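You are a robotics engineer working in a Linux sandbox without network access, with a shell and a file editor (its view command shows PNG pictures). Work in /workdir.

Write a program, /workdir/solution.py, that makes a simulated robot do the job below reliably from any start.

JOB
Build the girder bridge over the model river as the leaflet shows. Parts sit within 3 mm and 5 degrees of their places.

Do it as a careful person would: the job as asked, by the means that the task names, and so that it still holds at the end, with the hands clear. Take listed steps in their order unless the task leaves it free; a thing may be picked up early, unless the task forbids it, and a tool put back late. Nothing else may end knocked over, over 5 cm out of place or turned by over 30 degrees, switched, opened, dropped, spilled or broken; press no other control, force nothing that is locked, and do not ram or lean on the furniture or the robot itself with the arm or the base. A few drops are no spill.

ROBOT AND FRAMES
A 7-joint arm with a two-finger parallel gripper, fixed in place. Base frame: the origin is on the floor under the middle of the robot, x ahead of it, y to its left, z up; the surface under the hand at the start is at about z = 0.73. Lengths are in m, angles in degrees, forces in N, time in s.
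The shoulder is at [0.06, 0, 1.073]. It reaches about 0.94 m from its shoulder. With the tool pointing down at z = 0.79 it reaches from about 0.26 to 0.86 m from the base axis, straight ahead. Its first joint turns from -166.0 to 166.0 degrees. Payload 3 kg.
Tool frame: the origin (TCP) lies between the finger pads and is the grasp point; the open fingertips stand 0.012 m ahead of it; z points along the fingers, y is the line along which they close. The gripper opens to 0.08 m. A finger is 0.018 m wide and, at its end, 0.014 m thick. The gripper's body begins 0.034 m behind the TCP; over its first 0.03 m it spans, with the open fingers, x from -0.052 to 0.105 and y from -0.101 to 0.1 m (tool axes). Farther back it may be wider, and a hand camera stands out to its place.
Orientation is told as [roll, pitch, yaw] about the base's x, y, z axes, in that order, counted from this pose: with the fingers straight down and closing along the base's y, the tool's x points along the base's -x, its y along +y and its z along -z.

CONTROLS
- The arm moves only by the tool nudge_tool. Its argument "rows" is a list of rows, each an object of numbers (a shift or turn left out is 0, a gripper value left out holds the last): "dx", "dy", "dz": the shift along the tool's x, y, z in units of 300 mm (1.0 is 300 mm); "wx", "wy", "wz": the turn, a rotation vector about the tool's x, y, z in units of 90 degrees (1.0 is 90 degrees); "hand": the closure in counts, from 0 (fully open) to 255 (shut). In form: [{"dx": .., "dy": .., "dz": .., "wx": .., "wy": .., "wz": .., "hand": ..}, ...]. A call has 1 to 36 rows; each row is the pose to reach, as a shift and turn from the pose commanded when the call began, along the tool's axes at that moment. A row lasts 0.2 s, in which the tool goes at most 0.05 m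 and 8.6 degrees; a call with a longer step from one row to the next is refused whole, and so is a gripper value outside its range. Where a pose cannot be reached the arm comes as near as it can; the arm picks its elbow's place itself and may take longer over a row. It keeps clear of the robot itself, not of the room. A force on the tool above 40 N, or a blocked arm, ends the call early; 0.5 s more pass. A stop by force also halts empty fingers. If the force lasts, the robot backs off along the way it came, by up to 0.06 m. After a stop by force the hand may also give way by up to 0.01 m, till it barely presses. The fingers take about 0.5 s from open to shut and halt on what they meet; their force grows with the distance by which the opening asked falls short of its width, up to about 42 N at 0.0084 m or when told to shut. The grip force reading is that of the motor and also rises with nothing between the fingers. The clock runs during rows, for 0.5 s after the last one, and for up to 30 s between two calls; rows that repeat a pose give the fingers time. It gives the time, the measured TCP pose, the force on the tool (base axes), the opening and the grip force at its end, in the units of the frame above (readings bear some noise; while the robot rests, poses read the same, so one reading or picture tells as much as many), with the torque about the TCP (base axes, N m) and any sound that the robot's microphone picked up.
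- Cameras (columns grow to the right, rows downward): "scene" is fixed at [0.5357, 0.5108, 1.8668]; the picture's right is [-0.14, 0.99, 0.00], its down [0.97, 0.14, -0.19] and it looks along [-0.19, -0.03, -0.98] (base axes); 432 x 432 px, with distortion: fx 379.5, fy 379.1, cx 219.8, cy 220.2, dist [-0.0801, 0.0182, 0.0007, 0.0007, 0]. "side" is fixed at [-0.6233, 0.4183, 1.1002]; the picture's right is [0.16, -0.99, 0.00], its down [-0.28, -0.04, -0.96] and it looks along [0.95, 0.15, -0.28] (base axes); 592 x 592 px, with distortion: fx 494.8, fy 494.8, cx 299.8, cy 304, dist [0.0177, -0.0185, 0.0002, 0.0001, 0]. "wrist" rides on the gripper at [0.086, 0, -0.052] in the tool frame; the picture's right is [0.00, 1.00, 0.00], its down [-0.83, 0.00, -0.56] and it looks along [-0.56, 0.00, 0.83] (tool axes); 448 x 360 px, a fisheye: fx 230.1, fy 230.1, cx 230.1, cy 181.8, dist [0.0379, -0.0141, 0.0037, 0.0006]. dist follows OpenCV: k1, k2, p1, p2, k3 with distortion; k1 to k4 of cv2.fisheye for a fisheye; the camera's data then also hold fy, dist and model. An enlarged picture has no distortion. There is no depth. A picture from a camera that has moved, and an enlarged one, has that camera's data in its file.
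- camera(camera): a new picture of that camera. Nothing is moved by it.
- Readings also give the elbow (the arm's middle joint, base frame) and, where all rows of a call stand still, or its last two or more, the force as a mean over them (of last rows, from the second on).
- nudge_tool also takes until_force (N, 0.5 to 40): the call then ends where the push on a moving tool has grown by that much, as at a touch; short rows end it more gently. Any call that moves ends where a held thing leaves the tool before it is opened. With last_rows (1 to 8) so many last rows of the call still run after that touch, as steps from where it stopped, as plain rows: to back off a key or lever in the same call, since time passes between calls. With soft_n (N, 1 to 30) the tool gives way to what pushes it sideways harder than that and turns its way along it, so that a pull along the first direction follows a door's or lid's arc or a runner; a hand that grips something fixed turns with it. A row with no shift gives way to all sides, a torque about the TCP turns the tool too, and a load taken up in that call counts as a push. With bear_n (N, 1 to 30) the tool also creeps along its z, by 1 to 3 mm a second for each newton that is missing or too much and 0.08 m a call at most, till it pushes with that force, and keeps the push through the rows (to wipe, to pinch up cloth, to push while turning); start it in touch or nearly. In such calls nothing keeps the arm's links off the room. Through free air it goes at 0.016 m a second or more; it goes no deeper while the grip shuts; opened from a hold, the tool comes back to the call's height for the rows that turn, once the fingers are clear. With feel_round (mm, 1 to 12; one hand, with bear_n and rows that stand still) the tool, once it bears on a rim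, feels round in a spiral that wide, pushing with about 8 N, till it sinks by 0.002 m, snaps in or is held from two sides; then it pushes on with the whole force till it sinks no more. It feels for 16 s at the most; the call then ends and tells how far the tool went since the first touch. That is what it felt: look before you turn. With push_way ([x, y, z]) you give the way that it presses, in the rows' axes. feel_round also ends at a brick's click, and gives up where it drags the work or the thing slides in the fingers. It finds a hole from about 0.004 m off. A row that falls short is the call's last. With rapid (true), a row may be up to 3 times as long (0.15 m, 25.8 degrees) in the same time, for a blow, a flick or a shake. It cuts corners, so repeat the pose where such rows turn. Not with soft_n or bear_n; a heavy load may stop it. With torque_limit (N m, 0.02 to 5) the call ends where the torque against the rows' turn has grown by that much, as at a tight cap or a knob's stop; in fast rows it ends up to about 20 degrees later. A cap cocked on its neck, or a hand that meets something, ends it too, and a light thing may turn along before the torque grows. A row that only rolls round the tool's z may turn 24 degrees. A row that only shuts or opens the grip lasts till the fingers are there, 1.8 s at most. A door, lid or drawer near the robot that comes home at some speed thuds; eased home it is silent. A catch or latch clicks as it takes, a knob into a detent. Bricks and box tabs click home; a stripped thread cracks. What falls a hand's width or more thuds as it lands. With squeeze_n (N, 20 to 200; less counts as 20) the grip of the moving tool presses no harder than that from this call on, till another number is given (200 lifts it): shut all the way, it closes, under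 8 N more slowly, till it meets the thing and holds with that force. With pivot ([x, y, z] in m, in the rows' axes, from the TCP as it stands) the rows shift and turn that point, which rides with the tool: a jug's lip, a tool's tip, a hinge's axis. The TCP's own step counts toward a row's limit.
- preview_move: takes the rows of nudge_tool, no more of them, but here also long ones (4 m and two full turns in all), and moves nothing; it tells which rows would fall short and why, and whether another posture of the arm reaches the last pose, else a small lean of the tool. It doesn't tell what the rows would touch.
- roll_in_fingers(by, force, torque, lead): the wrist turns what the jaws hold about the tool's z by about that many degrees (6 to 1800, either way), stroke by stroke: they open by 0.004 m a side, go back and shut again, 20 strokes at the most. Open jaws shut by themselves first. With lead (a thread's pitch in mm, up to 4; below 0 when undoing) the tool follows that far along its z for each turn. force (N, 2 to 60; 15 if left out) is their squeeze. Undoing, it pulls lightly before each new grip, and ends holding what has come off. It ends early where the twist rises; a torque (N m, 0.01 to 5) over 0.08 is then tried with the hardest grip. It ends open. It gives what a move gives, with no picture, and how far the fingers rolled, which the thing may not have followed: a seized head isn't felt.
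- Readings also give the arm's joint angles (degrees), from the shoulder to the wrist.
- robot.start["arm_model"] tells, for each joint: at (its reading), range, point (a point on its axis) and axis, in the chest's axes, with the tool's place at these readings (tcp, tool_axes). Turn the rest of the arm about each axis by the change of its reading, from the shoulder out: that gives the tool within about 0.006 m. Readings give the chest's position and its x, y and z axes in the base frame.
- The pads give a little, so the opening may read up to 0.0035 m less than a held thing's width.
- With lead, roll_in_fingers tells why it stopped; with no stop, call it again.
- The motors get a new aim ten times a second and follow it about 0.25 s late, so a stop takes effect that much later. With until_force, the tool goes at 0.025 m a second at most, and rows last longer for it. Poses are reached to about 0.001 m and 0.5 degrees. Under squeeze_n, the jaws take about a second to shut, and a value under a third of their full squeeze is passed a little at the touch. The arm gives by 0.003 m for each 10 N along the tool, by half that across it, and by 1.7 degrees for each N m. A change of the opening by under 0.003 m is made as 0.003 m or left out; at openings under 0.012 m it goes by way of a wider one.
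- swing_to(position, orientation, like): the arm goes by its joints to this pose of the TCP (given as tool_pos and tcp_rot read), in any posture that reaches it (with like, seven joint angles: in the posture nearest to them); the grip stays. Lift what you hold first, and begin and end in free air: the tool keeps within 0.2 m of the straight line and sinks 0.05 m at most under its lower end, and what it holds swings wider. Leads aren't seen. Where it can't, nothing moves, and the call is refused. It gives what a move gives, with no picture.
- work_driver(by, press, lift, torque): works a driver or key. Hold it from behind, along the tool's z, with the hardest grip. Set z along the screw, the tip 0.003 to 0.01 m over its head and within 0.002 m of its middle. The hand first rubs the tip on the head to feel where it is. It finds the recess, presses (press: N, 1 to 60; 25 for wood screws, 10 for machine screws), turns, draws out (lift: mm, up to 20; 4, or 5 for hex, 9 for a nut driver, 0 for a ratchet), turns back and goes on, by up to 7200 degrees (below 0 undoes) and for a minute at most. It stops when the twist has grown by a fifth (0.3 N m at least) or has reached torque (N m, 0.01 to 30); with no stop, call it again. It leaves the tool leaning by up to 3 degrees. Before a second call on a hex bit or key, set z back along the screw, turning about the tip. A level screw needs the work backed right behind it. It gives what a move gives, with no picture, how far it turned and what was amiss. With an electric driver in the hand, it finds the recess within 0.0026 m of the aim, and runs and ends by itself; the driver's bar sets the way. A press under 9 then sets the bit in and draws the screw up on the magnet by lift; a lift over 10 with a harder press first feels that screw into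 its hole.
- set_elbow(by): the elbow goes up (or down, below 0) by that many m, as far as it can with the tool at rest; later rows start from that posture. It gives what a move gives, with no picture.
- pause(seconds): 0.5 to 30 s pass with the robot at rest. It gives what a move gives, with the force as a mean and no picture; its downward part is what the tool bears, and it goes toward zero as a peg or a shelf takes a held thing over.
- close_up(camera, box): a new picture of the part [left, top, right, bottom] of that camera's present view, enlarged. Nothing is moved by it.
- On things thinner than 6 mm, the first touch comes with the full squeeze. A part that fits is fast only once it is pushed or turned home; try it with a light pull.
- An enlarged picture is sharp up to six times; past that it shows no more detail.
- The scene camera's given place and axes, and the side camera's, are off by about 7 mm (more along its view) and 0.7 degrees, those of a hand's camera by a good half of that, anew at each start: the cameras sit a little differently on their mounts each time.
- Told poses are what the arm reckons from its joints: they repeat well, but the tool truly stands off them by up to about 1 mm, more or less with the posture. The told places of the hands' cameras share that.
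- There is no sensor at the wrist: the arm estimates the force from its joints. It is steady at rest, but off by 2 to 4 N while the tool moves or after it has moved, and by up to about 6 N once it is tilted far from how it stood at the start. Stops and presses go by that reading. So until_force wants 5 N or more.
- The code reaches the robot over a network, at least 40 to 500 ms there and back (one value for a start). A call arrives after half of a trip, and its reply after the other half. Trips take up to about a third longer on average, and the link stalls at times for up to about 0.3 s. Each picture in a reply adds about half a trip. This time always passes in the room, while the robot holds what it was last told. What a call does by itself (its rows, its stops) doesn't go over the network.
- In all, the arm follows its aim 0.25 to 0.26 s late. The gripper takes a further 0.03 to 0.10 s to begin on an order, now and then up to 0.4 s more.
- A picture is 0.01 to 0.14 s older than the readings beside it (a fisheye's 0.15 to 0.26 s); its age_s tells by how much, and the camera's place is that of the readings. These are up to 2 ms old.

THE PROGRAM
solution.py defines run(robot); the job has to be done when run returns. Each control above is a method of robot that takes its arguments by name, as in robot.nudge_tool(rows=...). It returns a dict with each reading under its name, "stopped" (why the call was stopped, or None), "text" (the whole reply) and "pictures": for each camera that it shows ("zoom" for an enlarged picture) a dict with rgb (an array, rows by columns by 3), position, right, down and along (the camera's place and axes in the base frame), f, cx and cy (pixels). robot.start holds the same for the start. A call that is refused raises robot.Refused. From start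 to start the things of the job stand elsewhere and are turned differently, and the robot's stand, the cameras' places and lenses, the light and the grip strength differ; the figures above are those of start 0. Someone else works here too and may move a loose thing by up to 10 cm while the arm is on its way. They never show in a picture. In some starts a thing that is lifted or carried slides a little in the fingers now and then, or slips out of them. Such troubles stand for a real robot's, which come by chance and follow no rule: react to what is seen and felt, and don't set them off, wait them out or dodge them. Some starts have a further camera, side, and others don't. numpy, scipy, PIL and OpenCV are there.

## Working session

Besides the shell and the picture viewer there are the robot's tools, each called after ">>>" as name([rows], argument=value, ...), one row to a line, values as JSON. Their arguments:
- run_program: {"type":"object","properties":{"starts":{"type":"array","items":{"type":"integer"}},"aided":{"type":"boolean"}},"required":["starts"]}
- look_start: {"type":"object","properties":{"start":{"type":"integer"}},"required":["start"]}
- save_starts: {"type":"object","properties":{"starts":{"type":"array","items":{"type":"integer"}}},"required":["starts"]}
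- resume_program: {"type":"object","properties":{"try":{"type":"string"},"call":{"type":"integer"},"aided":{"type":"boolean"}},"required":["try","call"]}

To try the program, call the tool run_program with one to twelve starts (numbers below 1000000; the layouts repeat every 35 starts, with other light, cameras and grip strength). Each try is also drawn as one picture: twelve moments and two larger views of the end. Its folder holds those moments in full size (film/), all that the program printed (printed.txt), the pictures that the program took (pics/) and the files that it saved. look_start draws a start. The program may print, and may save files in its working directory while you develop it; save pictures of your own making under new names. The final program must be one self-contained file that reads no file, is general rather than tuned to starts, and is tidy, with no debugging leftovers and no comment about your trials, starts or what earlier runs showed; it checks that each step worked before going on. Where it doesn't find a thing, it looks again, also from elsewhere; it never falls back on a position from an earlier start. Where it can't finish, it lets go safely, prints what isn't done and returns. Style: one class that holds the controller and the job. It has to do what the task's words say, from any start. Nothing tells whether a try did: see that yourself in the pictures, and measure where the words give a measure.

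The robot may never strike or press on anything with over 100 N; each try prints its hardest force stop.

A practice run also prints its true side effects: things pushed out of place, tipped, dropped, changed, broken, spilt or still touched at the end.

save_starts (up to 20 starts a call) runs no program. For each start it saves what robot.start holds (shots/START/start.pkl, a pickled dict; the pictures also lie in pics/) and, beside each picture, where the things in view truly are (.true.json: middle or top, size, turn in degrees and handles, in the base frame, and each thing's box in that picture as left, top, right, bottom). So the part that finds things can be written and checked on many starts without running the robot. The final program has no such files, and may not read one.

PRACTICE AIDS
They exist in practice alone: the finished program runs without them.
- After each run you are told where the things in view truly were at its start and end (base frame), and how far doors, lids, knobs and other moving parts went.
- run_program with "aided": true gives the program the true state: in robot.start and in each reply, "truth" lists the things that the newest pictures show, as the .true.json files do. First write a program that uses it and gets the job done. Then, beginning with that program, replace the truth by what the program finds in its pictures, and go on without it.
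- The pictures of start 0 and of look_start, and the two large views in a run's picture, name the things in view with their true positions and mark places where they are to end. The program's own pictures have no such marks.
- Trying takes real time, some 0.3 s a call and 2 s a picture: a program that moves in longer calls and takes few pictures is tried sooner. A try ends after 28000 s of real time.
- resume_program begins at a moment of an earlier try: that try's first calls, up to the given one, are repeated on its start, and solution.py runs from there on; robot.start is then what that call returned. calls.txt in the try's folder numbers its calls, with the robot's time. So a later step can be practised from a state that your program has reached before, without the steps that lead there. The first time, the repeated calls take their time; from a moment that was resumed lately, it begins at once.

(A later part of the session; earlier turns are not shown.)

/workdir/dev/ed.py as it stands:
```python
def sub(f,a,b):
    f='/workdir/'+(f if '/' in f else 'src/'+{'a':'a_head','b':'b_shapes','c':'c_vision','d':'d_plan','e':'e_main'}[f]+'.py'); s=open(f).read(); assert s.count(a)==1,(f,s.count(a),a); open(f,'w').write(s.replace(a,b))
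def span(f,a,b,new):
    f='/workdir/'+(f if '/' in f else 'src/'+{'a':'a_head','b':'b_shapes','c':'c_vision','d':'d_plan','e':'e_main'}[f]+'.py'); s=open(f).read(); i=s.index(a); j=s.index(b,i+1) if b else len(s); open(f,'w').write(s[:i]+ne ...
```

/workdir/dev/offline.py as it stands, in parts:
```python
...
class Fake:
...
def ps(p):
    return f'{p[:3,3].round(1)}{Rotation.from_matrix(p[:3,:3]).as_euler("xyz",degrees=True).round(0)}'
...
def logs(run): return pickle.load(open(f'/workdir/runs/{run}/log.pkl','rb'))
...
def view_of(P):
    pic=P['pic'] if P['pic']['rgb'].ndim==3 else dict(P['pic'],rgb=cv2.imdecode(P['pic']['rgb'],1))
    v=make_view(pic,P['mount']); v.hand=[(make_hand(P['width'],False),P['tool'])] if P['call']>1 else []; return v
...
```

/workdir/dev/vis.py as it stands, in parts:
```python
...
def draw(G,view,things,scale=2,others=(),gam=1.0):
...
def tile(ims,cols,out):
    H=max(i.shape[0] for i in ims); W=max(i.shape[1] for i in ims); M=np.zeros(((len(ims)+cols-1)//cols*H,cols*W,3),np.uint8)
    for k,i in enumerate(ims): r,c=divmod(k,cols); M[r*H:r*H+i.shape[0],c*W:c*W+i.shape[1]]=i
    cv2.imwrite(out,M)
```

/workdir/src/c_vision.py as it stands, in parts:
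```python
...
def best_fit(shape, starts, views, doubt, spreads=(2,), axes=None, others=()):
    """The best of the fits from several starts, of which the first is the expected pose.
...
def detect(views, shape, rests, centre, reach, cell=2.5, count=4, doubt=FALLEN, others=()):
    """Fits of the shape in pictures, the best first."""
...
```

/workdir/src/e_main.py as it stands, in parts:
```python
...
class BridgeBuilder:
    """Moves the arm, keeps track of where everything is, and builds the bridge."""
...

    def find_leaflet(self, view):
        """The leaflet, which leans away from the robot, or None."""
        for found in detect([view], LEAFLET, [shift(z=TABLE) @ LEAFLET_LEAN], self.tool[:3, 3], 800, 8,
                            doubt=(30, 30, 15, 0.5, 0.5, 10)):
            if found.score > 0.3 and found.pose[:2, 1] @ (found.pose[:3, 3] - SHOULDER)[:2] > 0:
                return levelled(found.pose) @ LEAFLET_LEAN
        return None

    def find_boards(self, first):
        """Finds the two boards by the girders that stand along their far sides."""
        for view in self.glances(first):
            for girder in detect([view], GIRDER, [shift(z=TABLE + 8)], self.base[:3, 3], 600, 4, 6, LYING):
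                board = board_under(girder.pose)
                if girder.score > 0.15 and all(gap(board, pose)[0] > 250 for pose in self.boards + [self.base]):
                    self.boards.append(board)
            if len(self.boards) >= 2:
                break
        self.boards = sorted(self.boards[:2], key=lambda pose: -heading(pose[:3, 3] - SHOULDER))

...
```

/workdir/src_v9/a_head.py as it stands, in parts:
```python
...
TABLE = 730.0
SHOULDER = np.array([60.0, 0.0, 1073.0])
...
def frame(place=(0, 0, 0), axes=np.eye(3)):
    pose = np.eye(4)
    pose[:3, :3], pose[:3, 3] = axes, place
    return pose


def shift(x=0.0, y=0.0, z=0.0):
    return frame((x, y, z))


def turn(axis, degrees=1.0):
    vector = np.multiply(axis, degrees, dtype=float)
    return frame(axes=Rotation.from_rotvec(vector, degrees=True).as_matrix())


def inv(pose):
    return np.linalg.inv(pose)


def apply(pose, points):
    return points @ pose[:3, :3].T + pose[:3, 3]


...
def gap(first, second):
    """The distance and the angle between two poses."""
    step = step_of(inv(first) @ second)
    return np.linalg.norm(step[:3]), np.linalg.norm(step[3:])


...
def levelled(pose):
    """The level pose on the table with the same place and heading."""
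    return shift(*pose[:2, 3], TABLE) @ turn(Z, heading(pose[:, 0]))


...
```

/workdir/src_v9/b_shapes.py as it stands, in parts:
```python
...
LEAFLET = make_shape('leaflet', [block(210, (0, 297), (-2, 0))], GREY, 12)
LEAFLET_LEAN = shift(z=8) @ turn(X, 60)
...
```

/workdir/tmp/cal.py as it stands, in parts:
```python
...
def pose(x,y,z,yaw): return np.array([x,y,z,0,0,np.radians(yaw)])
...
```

>>> run_program(starts=[1053,1007,1015,1013], aided=true)

```text
start 1053: the program ran to its end; ended at 771 s after 408 calls; force stops 0; side effects: none; picture: runs/042_start1053/film.png
truly, at the start (base frame, m): river base middle [0.427, 0.447, 0.742], turned -103.0 degrees; stone pier middle [0.142, 0.646, 0.765], turned -140.0 degrees; pier cap middle [0.119, 0.512, 0.745], turned -109.0 degrees; plate girder middle [0.259, 0.764, 0.757], turned -44.0 degrees; cross beam middle [0.276, 0.621, 0.748], turned -142.0 degrees; cross beam middle [0.206, 0.565, 0.748], turned 6.0 degrees; bridge railing middle [0.23, 0.734, 0.758], turned -44.0 degrees; stone pier middle [0.785, 0.079, 0.757], turned 143.0 degrees; pier cap middle [0.553, 0.086, 0.746], turned -38.0 degrees; plate girder middle [0.728, 0.297, 0.757], turned -45.0 degrees; cross beam middle [0.599, 0.179, 0.748], turned 35.0 degrees; cross beam middle [0.476, 0.24, 0.736], turned 135.0 degrees; bridge railing middle [0.699, 0.267, 0.758], turned -45.0 degrees; track deck middle [0.653, 0.221, 0.747], turned -45.0 degrees; bridge deck board middle [0.646, 0.215, 0.743], turned -45.0 degrees
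truly, at the end (base frame, m): river base middle [0.427, 0.447, 0.742], turned -103.0 degrees; stone pier middle [0.408, 0.364, 0.773], turned -103.0 degrees; pier cap middle [0.446, 0.53, 0.8], turned -103.0 degrees; plate girder middle [0.398, 0.454, 0.815], turned -103.0 degrees; cross beam middle [0.449, 0.54, 0.831], turned -103.0 degrees; cross beam middle [0.419, 0.416, 0.831], turned -103.0 degrees; bridge railing middle [0.384, 0.457, 0.85], turned -103.0 degrees; stone pier middle [0.446, 0.53, 0.773], turned -103.0 degrees; pier cap middle [0.408, 0.364, 0.8], turned 77.0 degrees; plate girder middle [0.456, 0.44, 0.815], turned -103.0 degrees; cross beam middle [0.405, 0.353, 0.831], turned 77.0 degrees; cross beam middle [0.434, 0.478, 0.831], turned -103.0 degrees; bridge railing middle [0.471, 0.437, 0.85], turned -104.0 degrees; track deck middle [0.427, 0.446, 0.838], turned -103.0 degrees; bridge leaflet middle [0.771, 0.609, 0.863], turned -37.0 degrees; bridge deck board middle [0.647, 0.216, 0.743], turned -45.0 degrees
The bridge is built.

start 1007: the program ran to its end; ended at 528 s after 366 calls; force stops 0; side effects: none; picture: runs/042_start1007/film.png
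truly, at the start (base frame, m): river base middle [0.28, 0.485, 0.742], turned 43.0 degrees; stone pier middle [0.064, 0.545, 0.765], turned -22.0 degrees; pier cap middle [-0.015, 0.644, 0.746], turned -36.0 degrees; plate girder middle [0.134, 0.8, 0.757], turned -36.0 degrees; cross beam middle [0.144, 0.645, 0.748], turned -65.0 degrees; cross beam middle [0.018, 0.759, 0.748], turned -80.0 degrees; bridge railing middle [0.11, 0.766, 0.758], turned -36.0 degrees; stone pier middle [0.537, 0.057, 0.746], turned -73.0 degrees; pier cap middle [0.435, 0.172, 0.746], turned -33.0 degrees; plate girder middle [0.595, 0.339, 0.757], turned -48.0 degrees; cross beam middle [0.413, 0.221, 0.748], turned -48.0 degrees; cross beam middle [0.378, 0.26, 0.748], turned -48.0 degrees; bridge railing middle [0.564, 0.311, 0.758], turned -48.0 degrees; track deck middle [0.515, 0.267, 0.747], turned -48.0 degrees; bridge deck board middle [0.508, 0.261, 0.743], turned -48.0 degrees; bridge parts board middle [0.066, 0.706, 0.743], turned -36.0 degrees
truly, at the end (base frame, m): river base middle [0.28, 0.485, 0.742], turned 43.0 degrees; stone pier middle [0.217, 0.427, 0.773], turned 43.0 degrees; pier cap middle [0.217, 0.427, 0.8], turned -138.0 degrees; plate girder middle [0.26, 0.507, 0.815], turned -138.0 degrees; cross beam middle [0.352, 0.549, 0.831], turned -138.0 degrees; cross beam middle [0.304, 0.507, 0.831], turned -138.0 degrees; bridge railing middle [0.25, 0.517, 0.85], turned -138.0 degrees; stone pier middle [0.342, 0.542, 0.773], turned -137.0 degrees; pier cap middle [0.343, 0.542, 0.8], turned 43.0 degrees; plate girder middle [0.301, 0.463, 0.815], turned -138.0 degrees; cross beam middle [0.257, 0.463, 0.831], turned 43.0 degrees; cross beam middle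 [0.21, 0.42, 0.831], turned 43.0 degrees; bridge railing middle [0.311, 0.45, 0.85], turned -138.0 degrees; track deck middle [0.28, 0.485, 0.838], turned 42.0 degrees; bridge leaflet middle [0.568, 0.674, 0.863], turned -42.0 degrees; bridge parts board middle [0.067, 0.707, 0.743], turned -36.0 degrees
The bridge is built.

start 1015: the program ran to its end; ended at 536 s after 379 calls; force stops 0; side effects: none; picture: runs/042_start1015/film.png
truly, at the start (base frame, m): river base middle [0.358, 0.445, 0.742], turned 37.0 degrees; stone pier middle [0.019, 0.767, 0.765], turned -54.0 degrees; pier cap middle [0.136, 0.681, 0.746], turned -162.0 degrees; plate girder middle [0.126, 0.832, 0.757], turned -40.0 degrees; cross beam middle [-0.055, 0.657, 0.748], turned -64.0 degrees; cross beam middle [0.06, 0.56, 0.748], turned -31.0 degrees; bridge railing middle [0.099, 0.8, 0.758], turned -40.0 degrees; stone pier middle [0.594, 0.088, 0.746], turned 146.0 degrees; pier cap middle [0.487, 0.171, 0.746], turned -44.0 degrees; plate girder middle [0.615, 0.345, 0.757], turned -44.0 degrees; cross beam middle [0.442, 0.215, 0.748], turned -44.0 degrees; cross beam middle [0.365, 0.215, 0.748], turned -60.0 degrees; bridge railing middle [0.586, 0.315, 0.758], turned -44.0 degrees; track deck middle [0.54, 0.268, 0.747], turned -44.0 degrees; bridge deck board middle [0.534, 0.262, 0.743], turned -44.0 degrees
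truly, at the end (base frame, m): river base middle [0.358, 0.445, 0.742], turned 37.0 degrees; stone pier middle [0.289, 0.394, 0.773], turned -144.0 degrees; pier cap middle [0.427, 0.495, 0.8], turned -143.0 degrees; plate girder middle [0.34, 0.469, 0.815], turned -143.0 degrees; cross beam middle [0.384, 0.465, 0.831], turned -143.0 degrees; cross beam middle [0.333, 0.426, 0.831], turned 37.0 degrees; bridge railing middle [0.331, 0.482, 0.85], turned -143.0 degrees; stone pier middle [0.427, 0.495, 0.773], turned 36.0 degrees; pier cap middle [0.29, 0.394, 0.8], turned 37.0 degrees; plate girder middle [0.377, 0.421, 0.815], turned -143.0 degrees; cross beam middle [0.435, 0.503, 0.831], turned 37.0 degrees; cross beam middle [0.281, 0.387, 0.831], turned 37.0 degrees; bridge railing middle [0.384, 0.409, 0.85], turned -143.0 degrees; track deck middle [0.357, 0.445, 0.838], turned -143.0 degrees; bridge leaflet middle [0.643, 0.626, 0.863], turned -33.0 degrees; bridge deck board middle [0.535, 0.262, 0.743], turned -44.0 degrees
The bridge is built.

start 1013: the program ran to its end; ended at 524 s after 346 calls; force stops 0; side effects: none; picture: runs/042_start1013/film.png
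truly, at the start (base frame, m): river base middle [0.317, 0.364, 0.742], turned -150.0 degrees; stone pier middle [0.131, 0.638, 0.765], turned -147.0 degrees; pier cap middle [0.022, 0.501, 0.746], turned -39.0 degrees; plate girder middle [0.232, 0.661, 0.757], turned -54.0 degrees; cross beam middle [0.125, 0.575, 0.748], turned 35.0 degrees; cross beam middle [0.031, 0.662, 0.748], turned -59.0 degrees; bridge railing middle [0.198, 0.637, 0.758], turned -54.0 degrees; stone pier middle [0.561, -0.037, 0.765], turned 157.0 degrees; pier cap middle [0.54, 0.061, 0.746], turned -51.0 degrees; plate girder middle [0.687, 0.219, 0.757], turned -51.0 degrees; cross beam middle [0.5, 0.11, 0.748], turned -51.0 degrees; cross beam middle [0.438, 0.125, 0.748], turned 138.0 degrees; bridge railing middle [0.655, 0.193, 0.758], turned -51.0 degrees; track deck middle [0.605, 0.151, 0.747], turned -51.0 degrees; bridge parts board middle [0.138, 0.593, 0.743], turned -54.0 degrees
truly, at the end (base frame, m): river base middle [0.317, 0.364, 0.742], turned -150.0 degrees; stone pier middle [0.244, 0.321, 0.773], turned -150.0 degrees; pier cap middle [0.244, 0.321, 0.8], turned -149.0 degrees; plate girder middle [0.332, 0.338, 0.815], turned -149.0 degrees; cross beam middle [0.4, 0.412, 0.831], turned 30.0 degrees; cross beam middle [0.344, 0.38, 0.831], turned -150.0 degrees; bridge railing middle [0.295, 0.402, 0.85], turned -150.0 degrees; stone pier middle [0.39, 0.407, 0.773], turned -150.0 degrees; pier cap middle [0.39, 0.407, 0.8], turned 31.0 degrees; plate girder middle [0.302, 0.389, 0.815], turned 31.0 degrees; cross beam middle [0.289, 0.347, 0.831], turned 30.0 degrees; cross beam middle [0.234, 0.315, 0.831], turned -150.0 degrees; bridge railing middle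 [0.34, 0.325, 0.85], turned -149.0 degrees; track deck middle [0.317, 0.364, 0.838], turned 30.0 degrees; bridge parts board middle [0.139, 0.594, 0.743], turned -54.0 degrees; bridge leaflet middle [0.707, 0.536, 0.863], turned -32.0 degrees
The bridge is built.
```

```bash
cd /workdir; python dev/err.py 042; grep -h -E "footing|misfit railing" runs/042_*/log.txt | cut -c1-130; grep -E "plan |==|squee" runs/042_start1053/log.txt | head -24 | cut -c1-160; awk 'length>120' src/*.py | wc -l;  awk 'length>120{print FILENAME": "FNR": "length}' src/*.py; python -m pyflakes --version; python -m pycodestyle --version
```

```text
042_start100 pie(-1,1)(-1,-1) cap(-1,1)(0,-1) gir(0,0)(0,0) bea(0,-2)(1,0)(0,0)(0,0) rai(0,-1)(-1,-2) dec(0,0) max 2.3
042_start101 pie(0,1)(0,-1) cap(0,1)(0,-1) gir(0,0)(0,1) bea(0,0)(1,0)(1,1)(0,1) rai(0,1)(0,0) dec(0,0) max 1.1
042_start101 pie(-1,1)(0,-2) cap(0,-2)(0,0) gir(0,0)(1,-1) bea(1,0)(1,0)(0,0)(0,0) rai(1,1)(-1,1) dec(-1,1) max 1.6
042_start105 pie(0,0)(0,0) cap(0,0)(0,0) gir(0,0)(0,0) bea(0,1)(0,-1)(1,0)(0,0) rai(0,1)(0,0) dec(1,0) max 1.0
[  514]   footing deck [0.8 0.4] base [-0.3 -0.2 -0.4 0 0 0] railing [0 -44.7 100.9]
[  522]   misfit railing 0.22 [-0.4 -0.5 0.2 -0.1 -0.1 -0.1] [311 450.9 831.6][0 -0.1 42.1] m=0.65/0.16 n=876
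[  555]   footing deck [0.6 0.2] base [-0.4 0.2 -0.4 0 0 0.3] railing [0.4 44.3 100.5]
[  568]   footing deck [-0.4 0.3] base [0.6 0 -1.1 0 0 0.3] railing 
[  568]   misfit railing 0.32 [-0.9 -0.3 0.3 -0.5 0.1 -0.2] [250.2 516.9 831.9][-0.5 0.1 41.9] m=0.64/0.17 n=965
[  578]   misfit railing 0.26 [-0.4 -0.3 0.5 0.2 0.1 -0.1] [310.8 450.7 831.5][0.3 0.1 42.1] m=0.63/0.18 n=924
[  579]   footing deck [-0.4 -0.4] base [0.5 0.7 -1.4 0 0 0.3] railing 
[  579]   misfit railing 0.26 [-0.6 -0.4 0.3 -0.2 0.1 -0.2] [250.3 517.2 831.4][-0.1 0.1 42] m=0.68/0.24 n=1212
[  482]   footing deck [-1 -0.3] base [1 0.3 -0.9 0 0 -0.4] railing [-0.1 -45.3 101.7]
[  498]   misfit railing 0.23 [-0.3 -0.2 0.6 -0.4 0 0.1] [339.2 324.5 831][-0.4 0 31.2] m=0.67/0.18 n=928
[  528]   footing deck [-1.3 0.5] base [1.3 -0.2 -0.9 0 0 -0.4] railing [-1.3 45.1 101.7]
[  537]   footing deck [-0.4 0.1] base [0.9 0.1 -0.8 0 0 -0.3] railing [0.3 44.5 101.9]
[  562]   footing deck [-0.1 0.4] base [0.4 -0.1 -0.6 0 0 -0.3] railing 
[  562]   misfit railing 0.43 [-0.5 -0.2 1.1 -0.3 0.2 0] [293.4 401.7 832.2][-0.2 0.3 30.9] m=0.65/0.18 n=986
[  572]   misfit railing 0.64 [-0.4 0.4 1.7 0.9 0 0.2] [339.9 324.9 832.1][1 0 31.1] m=0.66/0.23 n=992
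[  573]   footing deck [0 -0.7] base [0 0.9 0.1 0 0 -0.3] railing 
[  573]   misfit railing 0.45 [0.3 -0.6 1 -0.1 0 0] [294.8 401.5 831.5][0 0 31] m=0.69/0.27 n=1173
[  521]   footing deck [-0.7 0.3] base [0.4 -0.4 -0.9 0 0 -0.4] railing [-0.5 -44.6 101.5]
[  529]   misfit railing 0.34 [-0.8 0.1 0.4 -0.1 -0.1 0.1] [383.6 408.7 831.6][-0.1 -0.1 37] m=0.68/0.19 n=921
[  566]   footing deck [0 0] base [0 0 0 0 0 0] railing [0.3 45.7 100.9]
[  580]   footing deck [-0.5 0.8] base [0.8 -0.9 -1.1 0 0 -0.3] railing 
[  580]   misfit railing 0.4 [0.6 0.5 0.2 0.3 -0.1 0] [330.3 482 831.5][0.1 -0.1 36.9] m=0.66/0.16 n=912
[  590]   misfit railing 0.49 [-0.5 -0.2 1.3 -0.6 0.4 0] [383.7 409.1 832.8][-0.7 0.4 36.9] m=0.66/0.19 n=925
[  591]   footing deck [-1 0.5] base [0.9 -0.5 -1.8 0 0 -0.3] railing 
[  591]   misfit railing 0.46 [0.7 0.2 0.2 -0.1 0.1 0] [330.3 482 831.6][-0.2 0.1 37] m=0.70/0.27 n=1171
[  699]   footing deck [-0.9 0.5] base [0.6 -0.5 -0.3 0 0 -0.1] railing [0.1 -44.6 100.6]
[  716]   misfit railing 0.28 [0.5 -0.1 0.6 0 0 -0.3] [469.6 436.4 831.3][-0.1 -0.1 76.9] m=0.62/0.17 n=930
[  747]   footing deck [-0.7 0.5] base [0.6 -0.3 -0.7 0 0 0] railing [-0.7 45.1 101.8]
[  756]   footing deck [-0.6 0.6] base [0.4 -0.4 -1.1 0 0 0.3] railing 
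[  756]   misfit railing 0.66 [-1.2 0.1 1.5 -0.4 0.3 -0.2] [382.1 455.6 832.2][-0.4 0.2 77] m=0.60/0.18 n=1060
[  765]   misfit railing 0.52 [1.5 0.1 0.2 0.7 -0.2 -0.3] [470.2 437.5 830.5][0.7 -0.3 76.9] m=0.50/0.14 n=1201
[  766]   footing deck [-1.4 0.8] base [1.1 -0.7 -0.8 0 0 0.4] railing 
[  766]   misfit railing 0.63 [0.5 0.5 0 0.8 -0.2 -0.1] [381.9 456.4 830.3][0.8 -0.3 77.1] m=0.60/0.17 n=981
[   77] == complete pier 0
[   88]   plan 0.20 grasp [0 0 37.6][180 0 180] open 46.2 direct
[  101]   #40 nudge 2 ['squee'] t=92.2 [143.4 644.2 776.3] [-0.4, 0.0, 130.0] e [0.7 -0.5 -0.1 0 0 -0.3] F [0 1 -1] w 31.9 q [44 15 102 -19 36 -36] 
[  125] == complete pier 1
[  128]   plan 5.11 grasp [-28 0 39][-165 -10 0] open 46.2 direct
[  140]   #63 nudge 2 ['squee'] t=132.1 [801.4 100.6 773.3] [-15.2, 10.3, 53.3] e [-3 -0.3 -3.3 0 -0.2 -0.2] F [0 1 4] w 33.4 q [58 -3 74 -22 47 -28] 
[  184] == complete cap 2
[  184]   plan 1.09 grasp [-28 0 13.5][180 0 0] open 52.0 direct
[  193]   plan 0.13 grasp [0 0 13.5][180 0 0] open 52.0 direct
[  202]   #103 nudge 2 ['squee'] t=195.6 [551.7 84.6 750.9] [-1.5, -10.0, 53.4] e [0.3 0.4 0.5 -0.1 -0.2 -0.1] F [2 0 0] w 37.4 q [30 11 139 12 3 -58] 
[  227] == complete cap 3
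[  227]   plan 0.13 grasp [0 0 13.5][180 0 0] open 52.0 direct
[  239]   #127 nudge 2 ['squee'] t=235.2 [120.2 511.1 750.6] [-10.1, 4.3, 160.7] e [0 -0.8 -0.5 0.3 0.2 0.1] F [2 1 2] w 37.4 q [32 7 132 -54 11 -32] 
[  260] == complete girder 4
[  262]   plan 0.14 grasp [0 0 30][180 0 0] open 20.0 direct
[  273]   #149 nudge 2 ['squee'] t=271.6 [729.7 296.8 768.7] [-0.1, 0.2, 135.3] e [-0.2 0.5 -1.1 0.2 -0.1 0.3] F [2 0 -1] w 6.1 q [58 15 77 -18 48 -102] 
[  299] == complete girder 5
[  300]   plan 0.99 grasp [14 0 31.4][180 10 0] open 20.0 direct
[  312]   #172 nudge 2 ['squee'] t=309.8 [269.6 754.1 769.9] [-0.2, -9.9, 136.0] e [-0.3 0.5 -0.2 -0.2 0 0.2] F [-3 0 1] w 6.1 q [67 18 62 -10 49 -61] 
[  339] == complete cross beam 6
[  340]   plan 0.17 grasp [0 0 13.5][180 0 180] open 26.0 direct
[  349]   #194 nudge 2 ['squee'] t=347.2 [600.3 177.7 751.8] [-0.3, 0.2, 126.1] e [0.4 2.1 -1.3 0 0.1 0] F [2 1 0] w 11.5 q [36 -2 121 3 23 -110] 
[  371] == complete cross beam 7
[  372]   plan 0.20 grasp [0 0 13.5][180 0 180] open 26.0 direct
2
src/c_vision.py: 215: 121
src/d_plan.py: 161: 121
python3.13: No module named pyflakes
python3.13: No module named pycodestyle
```

```bash
cd /workdir; cat > dev/unused.py <<'EOF'
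import ast,re,sys,glob
s=''.join(open(f).read() for f in sorted(glob.glob('/workdir/src/*.py'))); t=ast.parse(s)
defs=set()
for n in ast.walk(t):
    if isinstance(n,(ast.FunctionDef,ast.ClassDef)): defs.add(n.name)
    if isinstance(n,(ast.Import,ast.ImportFrom)): defs|={a.asname or a.name for a in n.names}
for n in t.body:
    if isinstance(n,ast.Assign): defs|={x.id for tg in n.targets for x in ast.walk(tg) if isinstance(x,ast.Name)}
used={n.id for n in ast.walk(t) if isinstance(n,ast.Name) and isinstance(n.ctx,ast.Load)}|{n.attr for n in ast.walk(t) if isinstance(n,ast.Attribute) and isinstance(n.ctx,ast.Load)}
print('unused',sorted(defs-used))
for f in ast.walk(t):
    if isinstance(f,ast.FunctionDef):
        st={n.id for n in ast.walk(f) if isinstance(n,ast.Name) and isinstance(n.ctx,ast.Store)}|{a.arg for a in f.args.args}
        ld={n.id for n in ast.walk(f) if isinstance(n,ast.Name) and isinstance(n.ctx,ast.Load)}
        if st-ld-{'_','self'}: print(f.name,st-ld-{'_','self'})
        sh=st&{n.name for n in t.body if isinstance(n,ast.FunctionDef)}
        if sh: print('shadow',f.name,sh)
kw={k.arg for n in ast.walk(t) if isinstance(n,ast.Call) and getattr(n.func,'id','')=='Record' for k in n.keywords}
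print('unread fields',kw-used-{None})
print([ (i+1,len(l)) for i,l in enumerate(s.split('\n')) if len(l)>120])
print('no doc',[f.name for f in ast.walk(t) if isinstance(f,ast.FunctionDef) and not ast.get_docstring(f) and f.end_lineno-f.lineno>4])
EOF
python dev/unused.py; for d in runs/03[6-9]_* runs/04*; do [ -f $d/log.txt ] && grep -q 'fixed board' $d/log.txt && echo -n "$(basename $d | cut -c1-3,10-):L$(grep -c 'fixed leaflet' $d/log.txt)W$(grep -c 'fixed wall' $d/log.txt) "; done; echo
```

```text
unused ['__init__']
shadow edge_points {'across'}
shadow find_edges {'across'}
unread fields set()
[(452, 121), (736, 121)]
no doc ['edges_of', '__init__', 'note', 'photograph', 'find_base', 'pick', 'build', 'run', 'fingers_room', 'fit_for_it', 'seated']
0381002:L1W1 0381003:L1W1 0381008:L1W1 0381009:L1W1 0381012:L1W1 0381039:L1W1 0381040:L1W1 0381046:L1W1 0381052:L1W1 038351:L1W1 0391006:L1W1 0391010:L1W1 0391013:L1W1 0391015:L1W1 0391024:L1W1 0391028:L1W1 0391031:L1W1 0391034:L1W1 0391035:L1W1 0391039:L1W1 0411006:L1W1 0411007:L1W1 0411014:L1W1 0411018:L0W1 0411025:L1W1 0411029:L1W1 0411053:L1W1 0411067:L1W1 0411068:L1W1 0411077:L1W1 0421007:L1W1 0421013:L1W1 0421015:L1W1 0421053:L1W1 
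```

```bash
cd /workdir; cat > tmp/l1.py <<'EOF'
import sys; sys.path.insert(0,'/workdir/dev')
from offline import *
P,_=logs('041_start1018')
ims=[]
for i,p in enumerate(P[:11]):
    if p['where'] in ('survey','overlook','survey_board'):
        v=view_of(p); ims.append(v.rgb[:,:,::-1].copy())
        r=detect([v], LEAFLET, [shift(z=TABLE) @ LEAFLET_LEAN], p['tool'][:3,3] if i else np.array([400,400,0.]), 800, 8, doubt=(30, 30, 15, 0.5, 0.5, 10))
        print(i,p['where'],[(round(float(f.score),2),round(float(f.match),2),round(float(f.colour),2),ps(f.pose)) for f in r[:3]])
tile(ims,2,'tmp/a.png')
EOF
python tmp/l1.py
```

```text
1 overlook [(-0.15, 0.6, -0.25, '[822.  699.2 738.1][ 60.  -0. 149.]'), (-0.08, 0.19, -0.4, '[762.4 741.8 740.4][ 60.  -0. 129.]'), (0.08, 0.22, 0.39, '[580.4 508.6 734.7][ 60.  -0. -43.]')]
7 survey_board [(0.19, 0.36, 0.54, '[312.9 777.8 744.9][ 62.   0. 136.]'), (0.09, 0.27, 0.33, '[223.2 736.6 750.7][ 59.  -0. 138.]'), (0.07, 0.25, 0.3, '[118.  544.  742.4][ 60.   0. -38.]')]
10 survey_board [(0.13, 0.26, 0.48, '[742.1 513.1 732.2][ 60.  -0. 142.]'), (0.0, 0.18, 0.0, '[970.9 328.3 738.4][ 60.  -0. 110.]'), (0.01, 0.19, 0.06, '[706.  184.4 728.3][ 60.   0. -73.]')]
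```

View /workdir/tmp/a.png

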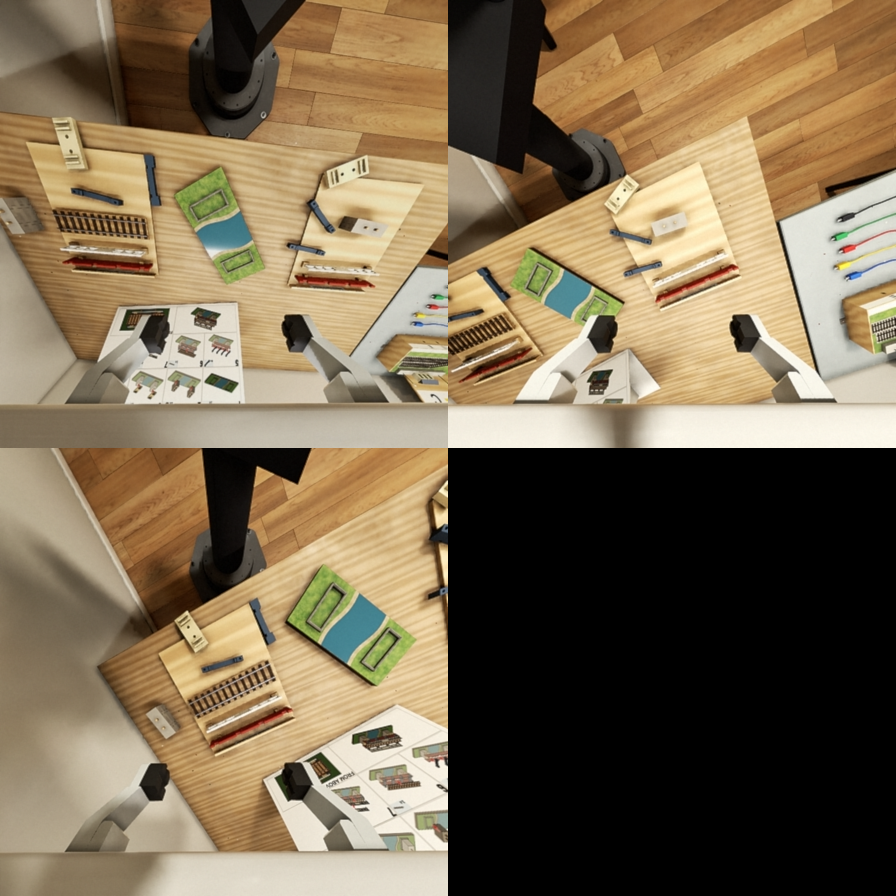

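```bash
cd /workdir; cat > tmp/l2.py <<'EOF'
import sys; sys.path.insert(0,'/workdir/dev')
from offline import *
ims=[]
for run in ('041_start1018','041_start1053','041_start1025','041_start1067'):
    P,_=logs(run); p=P[0]
    v=view_of(p); 
    r=detect([v], LEAFLET, [shift(z=TABLE) @ LEAFLET_LEAN], np.array([400,400,0.]), 800, 8, doubt=(30, 30, 15, 0.5, 0.5, 10))
    print(run,p['where'],[(round(float(f.score),2),round(float(f.match),2),round(float(f.colour),2),ps(f.pose)) for f in r[:3]])
    ims.append(draw(G,v,[(LEAFLET,f.pose) for f in r[:1]],1))
tile(ims,2,'tmp/a.png')
EOF
python tmp/l2.py
```

```text
041_start1018 g [(0.57, 0.8, 0.72, '[707.7 524.  734.6][ 59.   0. -37.]'), (0.35, 0.72, 0.48, '[739.6 501.4 731. ][ 62.   0. 142.]'), (0.29, 0.47, 0.61, '[659.2 553.7 744.3][ 60.  -0. -38.]')]
041_start1053 g [(0.85, 0.94, 0.91, '[709.3 515.7 747.2][ 59.  -0. -37.]'), (0.42, 0.56, 0.74, '[657.3 550.3 757.5][ 60.  -0. -37.]'), (0.34, 0.86, 0.39, '[944.4 799.  737.6][ 56.   0. 135.]')]
041_start1025 g [(0.78, 0.9, 0.88, '[528.7 553.7 744.9][ 59.   0. -47.]'), (0.4, 0.58, 0.7, '[550.2 525.3 752.5][ 60.   0. -47.]'), (0.42, 0.62, 0.67, '[709.1 803.5 737.2][ 61.  -0. 133.]')]
041_start1067 g [(0.74, 0.93, 0.8, '[664.4 675.  740. ][ 59.   0. -37.]'), (0.38, 0.58, 0.66, '[619.3 702.8 748.9][ 60.  -0. -37.]'), (0.32, 0.51, 0.62, '[698.2 643.1 748.4][ 60.   0. -37.]')]
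```

View /workdir/tmp/a.png

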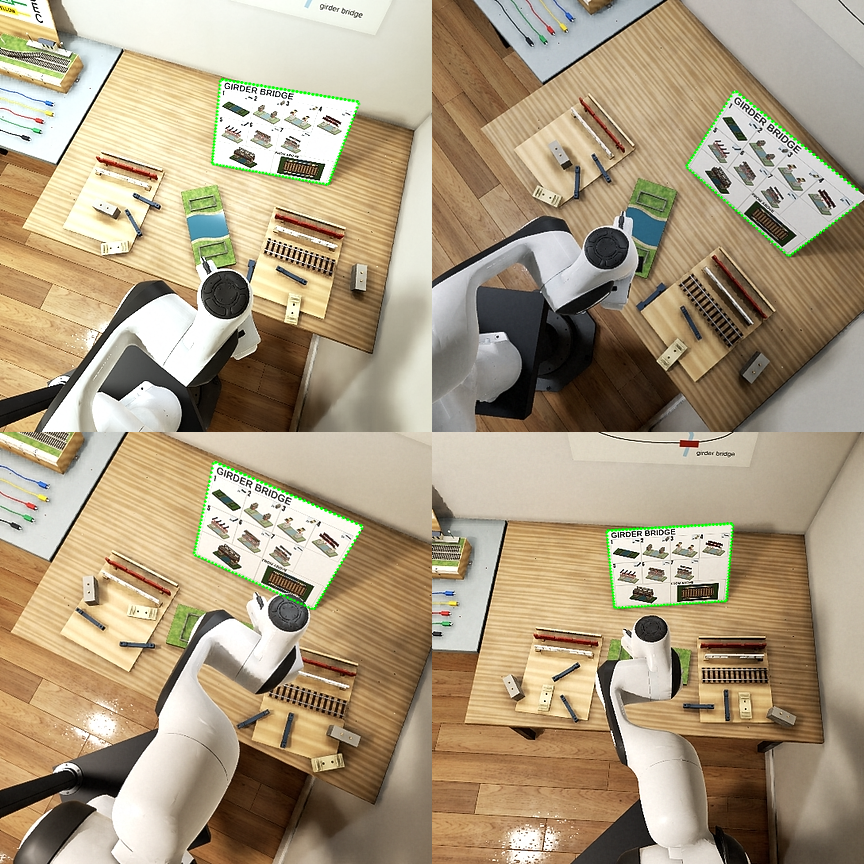

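```bash
cd /workdir; cat > tmp/l3.py <<'EOF'
import sys; sys.path.insert(0,'/workdir/dev')
from offline import *
import glob,os
P,_=logs('041_start1018'); v=view_of(P[0])
print(open('runs/041_start1018/calls.txt').read()[:600])
rng=np.random.default_rng(1)
for k in range(14):
    c=np.r_[rng.uniform(330,450),rng.uniform(200,330),0]
    out=[]
    for cell,count in ((8,4),(8,8),(6,4)):
        t=time.time()
        r=detect([v], LEAFLET, [shift(z=TABLE) @ LEAFLET_LEAN], c, 800, cell, count, doubt=(30, 30, 15, 0.5, 0.5, 10))
        ok=[f for f in r if f.score>0.3 and f.pose[:2, 1] @ (f.pose[:3, 3] - SHOULDER)[:2] > 0]
        out.append((round(float(ok[0].score),2) if ok else None, len(r), round(time.time()-t,1)))
    print(c.round(),out)
EOF
python tmp/l3.py
```

```text
1 0.1 s close_up
2 5.3 s nudge_tool
3 5.5 s close_up
4 7.5 s preview_move
5 10.3 s nudge_tool
6 10.5 s close_up
7 10.9 s preview_move
8 15.2 s nudge_tool
9 15.4 s close_up
10 15.8 s preview_move
11 19.9 s nudge_tool
12 21.4 s set_elbow
13 21.6 s close_up
14 22.6 s preview_move
15 27.1 s nudge_tool
16 27.3 s close_up
17 27.6 s preview_move
18 30.9 s nudge_tool
19 31.1 s close_up
20 31.6 s close_up
21 32.1 s preview_move
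22 37.6 s nudge_tool
23 37.8 s close_up
24 38.1 s preview_move
25 40.5 s nudge_tool
26 40.6 s close_up
27 41.4 s close_up
28 62.9 s preview_move
29 63.1 s preview_move
30 68.8 s
[391. 324.   0.] [(None, 4, 0.8), (None, 8, 0.9), (None, 4, 1.6)]
[347. 323.   0.] [(0.57, 4, 0.8), (0.57, 8, 0.9), (0.57, 4, 1.5)]
[367. 255.   0.] [(0.57, 4, 0.8), (0.57, 8, 0.9), (0.57, 4, 1.5)]
[429. 253.   0.] [(None, 4, 0.8), (None, 8, 0.8), (0.57, 4, 1.5)]
[396. 204.   0.] [(0.57, 4, 0.8), (0.57, 8, 0.8), (0.57, 4, 1.4)]
[420. 270.   0.] [(None, 4, 0.7), (None, 8, 0.8), (0.57, 4, 1.4)]
[370. 302.   0.] [(0.57, 4, 0.7), (0.57, 8, 0.8), (0.57, 4, 1.5)]
[366. 259.   0.] [(0.57, 4, 0.8), (0.57, 8, 0.8), (0.57, 4, 1.5)]
[346. 252.   0.] [(0.57, 4, 0.8), (0.57, 8, 0.9), (None, 4, 1.5)]
[354. 234.   0.] [(0.57, 4, 0.8), (0.57, 8, 0.9), (0.57, 4, 1.6)]
[420. 236.   0.] [(None, 4, 0.8), (None, 8, 0.9), (None, 4, 1.5)]
[388. 327.   0.] [(0.57, 4, 0.8), (0.57, 8, 0.8), (None, 4, 1.5)]
[445. 294.   0.] [(0.57, 4, 0.8), (0.57, 8, 0.8), (None, 4, 1.5)]
[395. 236.   0.] [(0.57, 4, 0.8), (0.57, 8, 0.8), (0.57, 4, 1.5)]
```

```bash
cd /workdir; cat > tmp/e3.py <<'EOF'
import sys; sys.path.insert(0,'/workdir/dev')
from ed import *
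span('e','    def find_leaflet(self, view):','    def find_boards','''    def find_leaflet(self, view):
        """The leaflet, which leans away from the robot, or None."""
        doubt, fits = (30, 30, 15, 0.5, 0.5, 10), []
        for found in detect([view], LEAFLET, [shift(z=TABLE) @ LEAFLET_LEAN], self.tool[:3, 3], 800, 8, doubt=doubt):
            middle = frame(apply(found.pose, LEAFLET.middle))
            if found.pose[:2, 1] @ (middle[:3, 3] - SHOULDER)[:2] < 0:
                # Its outline looks much the same the other way round.
                found = best_fit(LEAFLET, [middle @ turn(Z, 180) @ inv(middle) @ found.pose], [view], doubt, (15, 40))
            fits.append(found)
        best = max(fits, key=lambda found: found.score, default=None)
        return levelled(best.pose) @ LEAFLET_LEAN if best and best.score > 0.3 else None

''')
EOF
python tmp/e3.py; cat > tmp/l4.py <<'EOF'
import sys; sys.path.insert(0,'/workdir/dev')
from offline import *
import glob,os
b=BridgeBuilder(Fake(0)); rng=np.random.default_rng(1)
for d in sorted(glob.glob('runs/039_*')+glob.glob('runs/041_*')+glob.glob('runs/038_*')):
    P,_=logs(os.path.basename(d)); v=view_of(P[0])
    T=[t for p in P for t in p['truth'] or [] if 'leaflet' in t['name']][0]
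    true=shift(*np.array(T['centre'])*1000)@turn(Z,T['yaw'])@shift(0,-96.5,-133)@LEAFLET_LEAN
    out=[]
    for k in range(12 if '1018' in d else 4):
        b.tool=shift(*(P[1]['tool'][:2,3]+rng.uniform(-60,60,2)),1000)
        r=b.find_leaflet(v); out.append(None if r is None else tuple(int(x) for x in gap(r,true)))
    print(d[5:],out,flush=True)
EOF
python tmp/l4.py
```

```text
038_start1002 [(12, 0), (12, 0), (13, 0), (13, 0)]
038_start1003 [(16, 0), (16, 0), (16, 0), (16, 0)]
038_start1008 [(9, 0), (9, 0), (9, 0), (9, 0)]
038_start1009 [(6, 0), (6, 0), (6, 0), (6, 0)]
038_start1012 [(13, 0), (13, 0), (13, 0), (13, 0)]
038_start1039 [(14, 0), (14, 0), (14, 0), (14, 0)]
038_start1040 [(8, 0), (8, 0), (8, 0), (8, 0)]
038_start1046 [(5, 0), (5, 0), (5, 0), (5, 0)]Traceback (most recent call last):
  File "/workdir/tmp/l4.py", line 6, in <module>
    P,_=logs(os.path.basename(d)); v=view_of(P[0])
        ~~~~^^^^^^^^^^^^^^^^^^^^^
  File "/workdir/dev/offline.py", line 31, in logs
    def logs(run): return pickle.load(open(f'/workdir/runs/{run}/log.pkl','rb'))
                                      ~~~~^^^^^^^^^^^^^^^^^^^^^^^^^^^^^^^^^^^^^
FileNotFoundError: [Errno 2] No such file or directory: '/workdir/runs/038_start1052/log.pkl'
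```

```bash
cd /workdir; sed -i "s#^    P,_=logs#    if not os.path.exists(d+'/log.pkl') or '038_' in d: continue\n    P,_=logs#" tmp/l4.py; python tmp/l4.py
```

```text
039_start1006 [(21, 0), (21, 0), (21, 0), (21, 0)]
039_start1010 [(2, 0), (2, 0), (2, 0), (2, 0)]
039_start1013 [(1, 1), (1, 1), (1, 1), (1, 1)]
039_start1015 [(24, 0), (24, 0), (24, 0), (24, 0)]
039_start1024 [(30, 0), (30, 0), (30, 0), (30, 0)]
039_start1028 [(7, 0), (7, 0), (7, 0), (7, 0)]
039_start1031 [(9, 0), (9, 0), (9, 0), (9, 0)]
039_start1034 [(18, 0), (18, 0), (18, 0), (18, 0)]
039_start1035 [(10, 0), (10, 0), (10, 0), (10, 0)]
039_start1039 [(14, 0), (14, 0), (14, 0), (14, 0)]
041_start1006 [(21, 0), (21, 0), (21, 0), (21, 0)]
041_start1007 [(21, 0), (21, 0), (21, 0), (21, 0)]
041_start1014 [(8, 0), (8, 0), (8, 0), (8, 0)]
041_start1018 [(9, 0), (9, 0), None, (9, 0), (9, 0), (9, 0), (9, 0), (9, 0), None, (9, 0), (9, 0), (9, 0)]
041_start1025 [(22, 0), (22, 0), (22, 0), (22, 0)]
041_start1029 [(3, 0), (3, 0), (3, 0), (3, 0)]
041_start1053 [(16, 0), (16, 0), (16, 0), (16, 0)]
041_start1067 [(21, 0), (21, 0), (21, 0), (21, 0)]
041_start1068 [(9, 0), (9, 0), (9, 0), (9, 0)]
041_start1077 [(23, 0), (23, 0), (23, 0), (23, 0)]
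```

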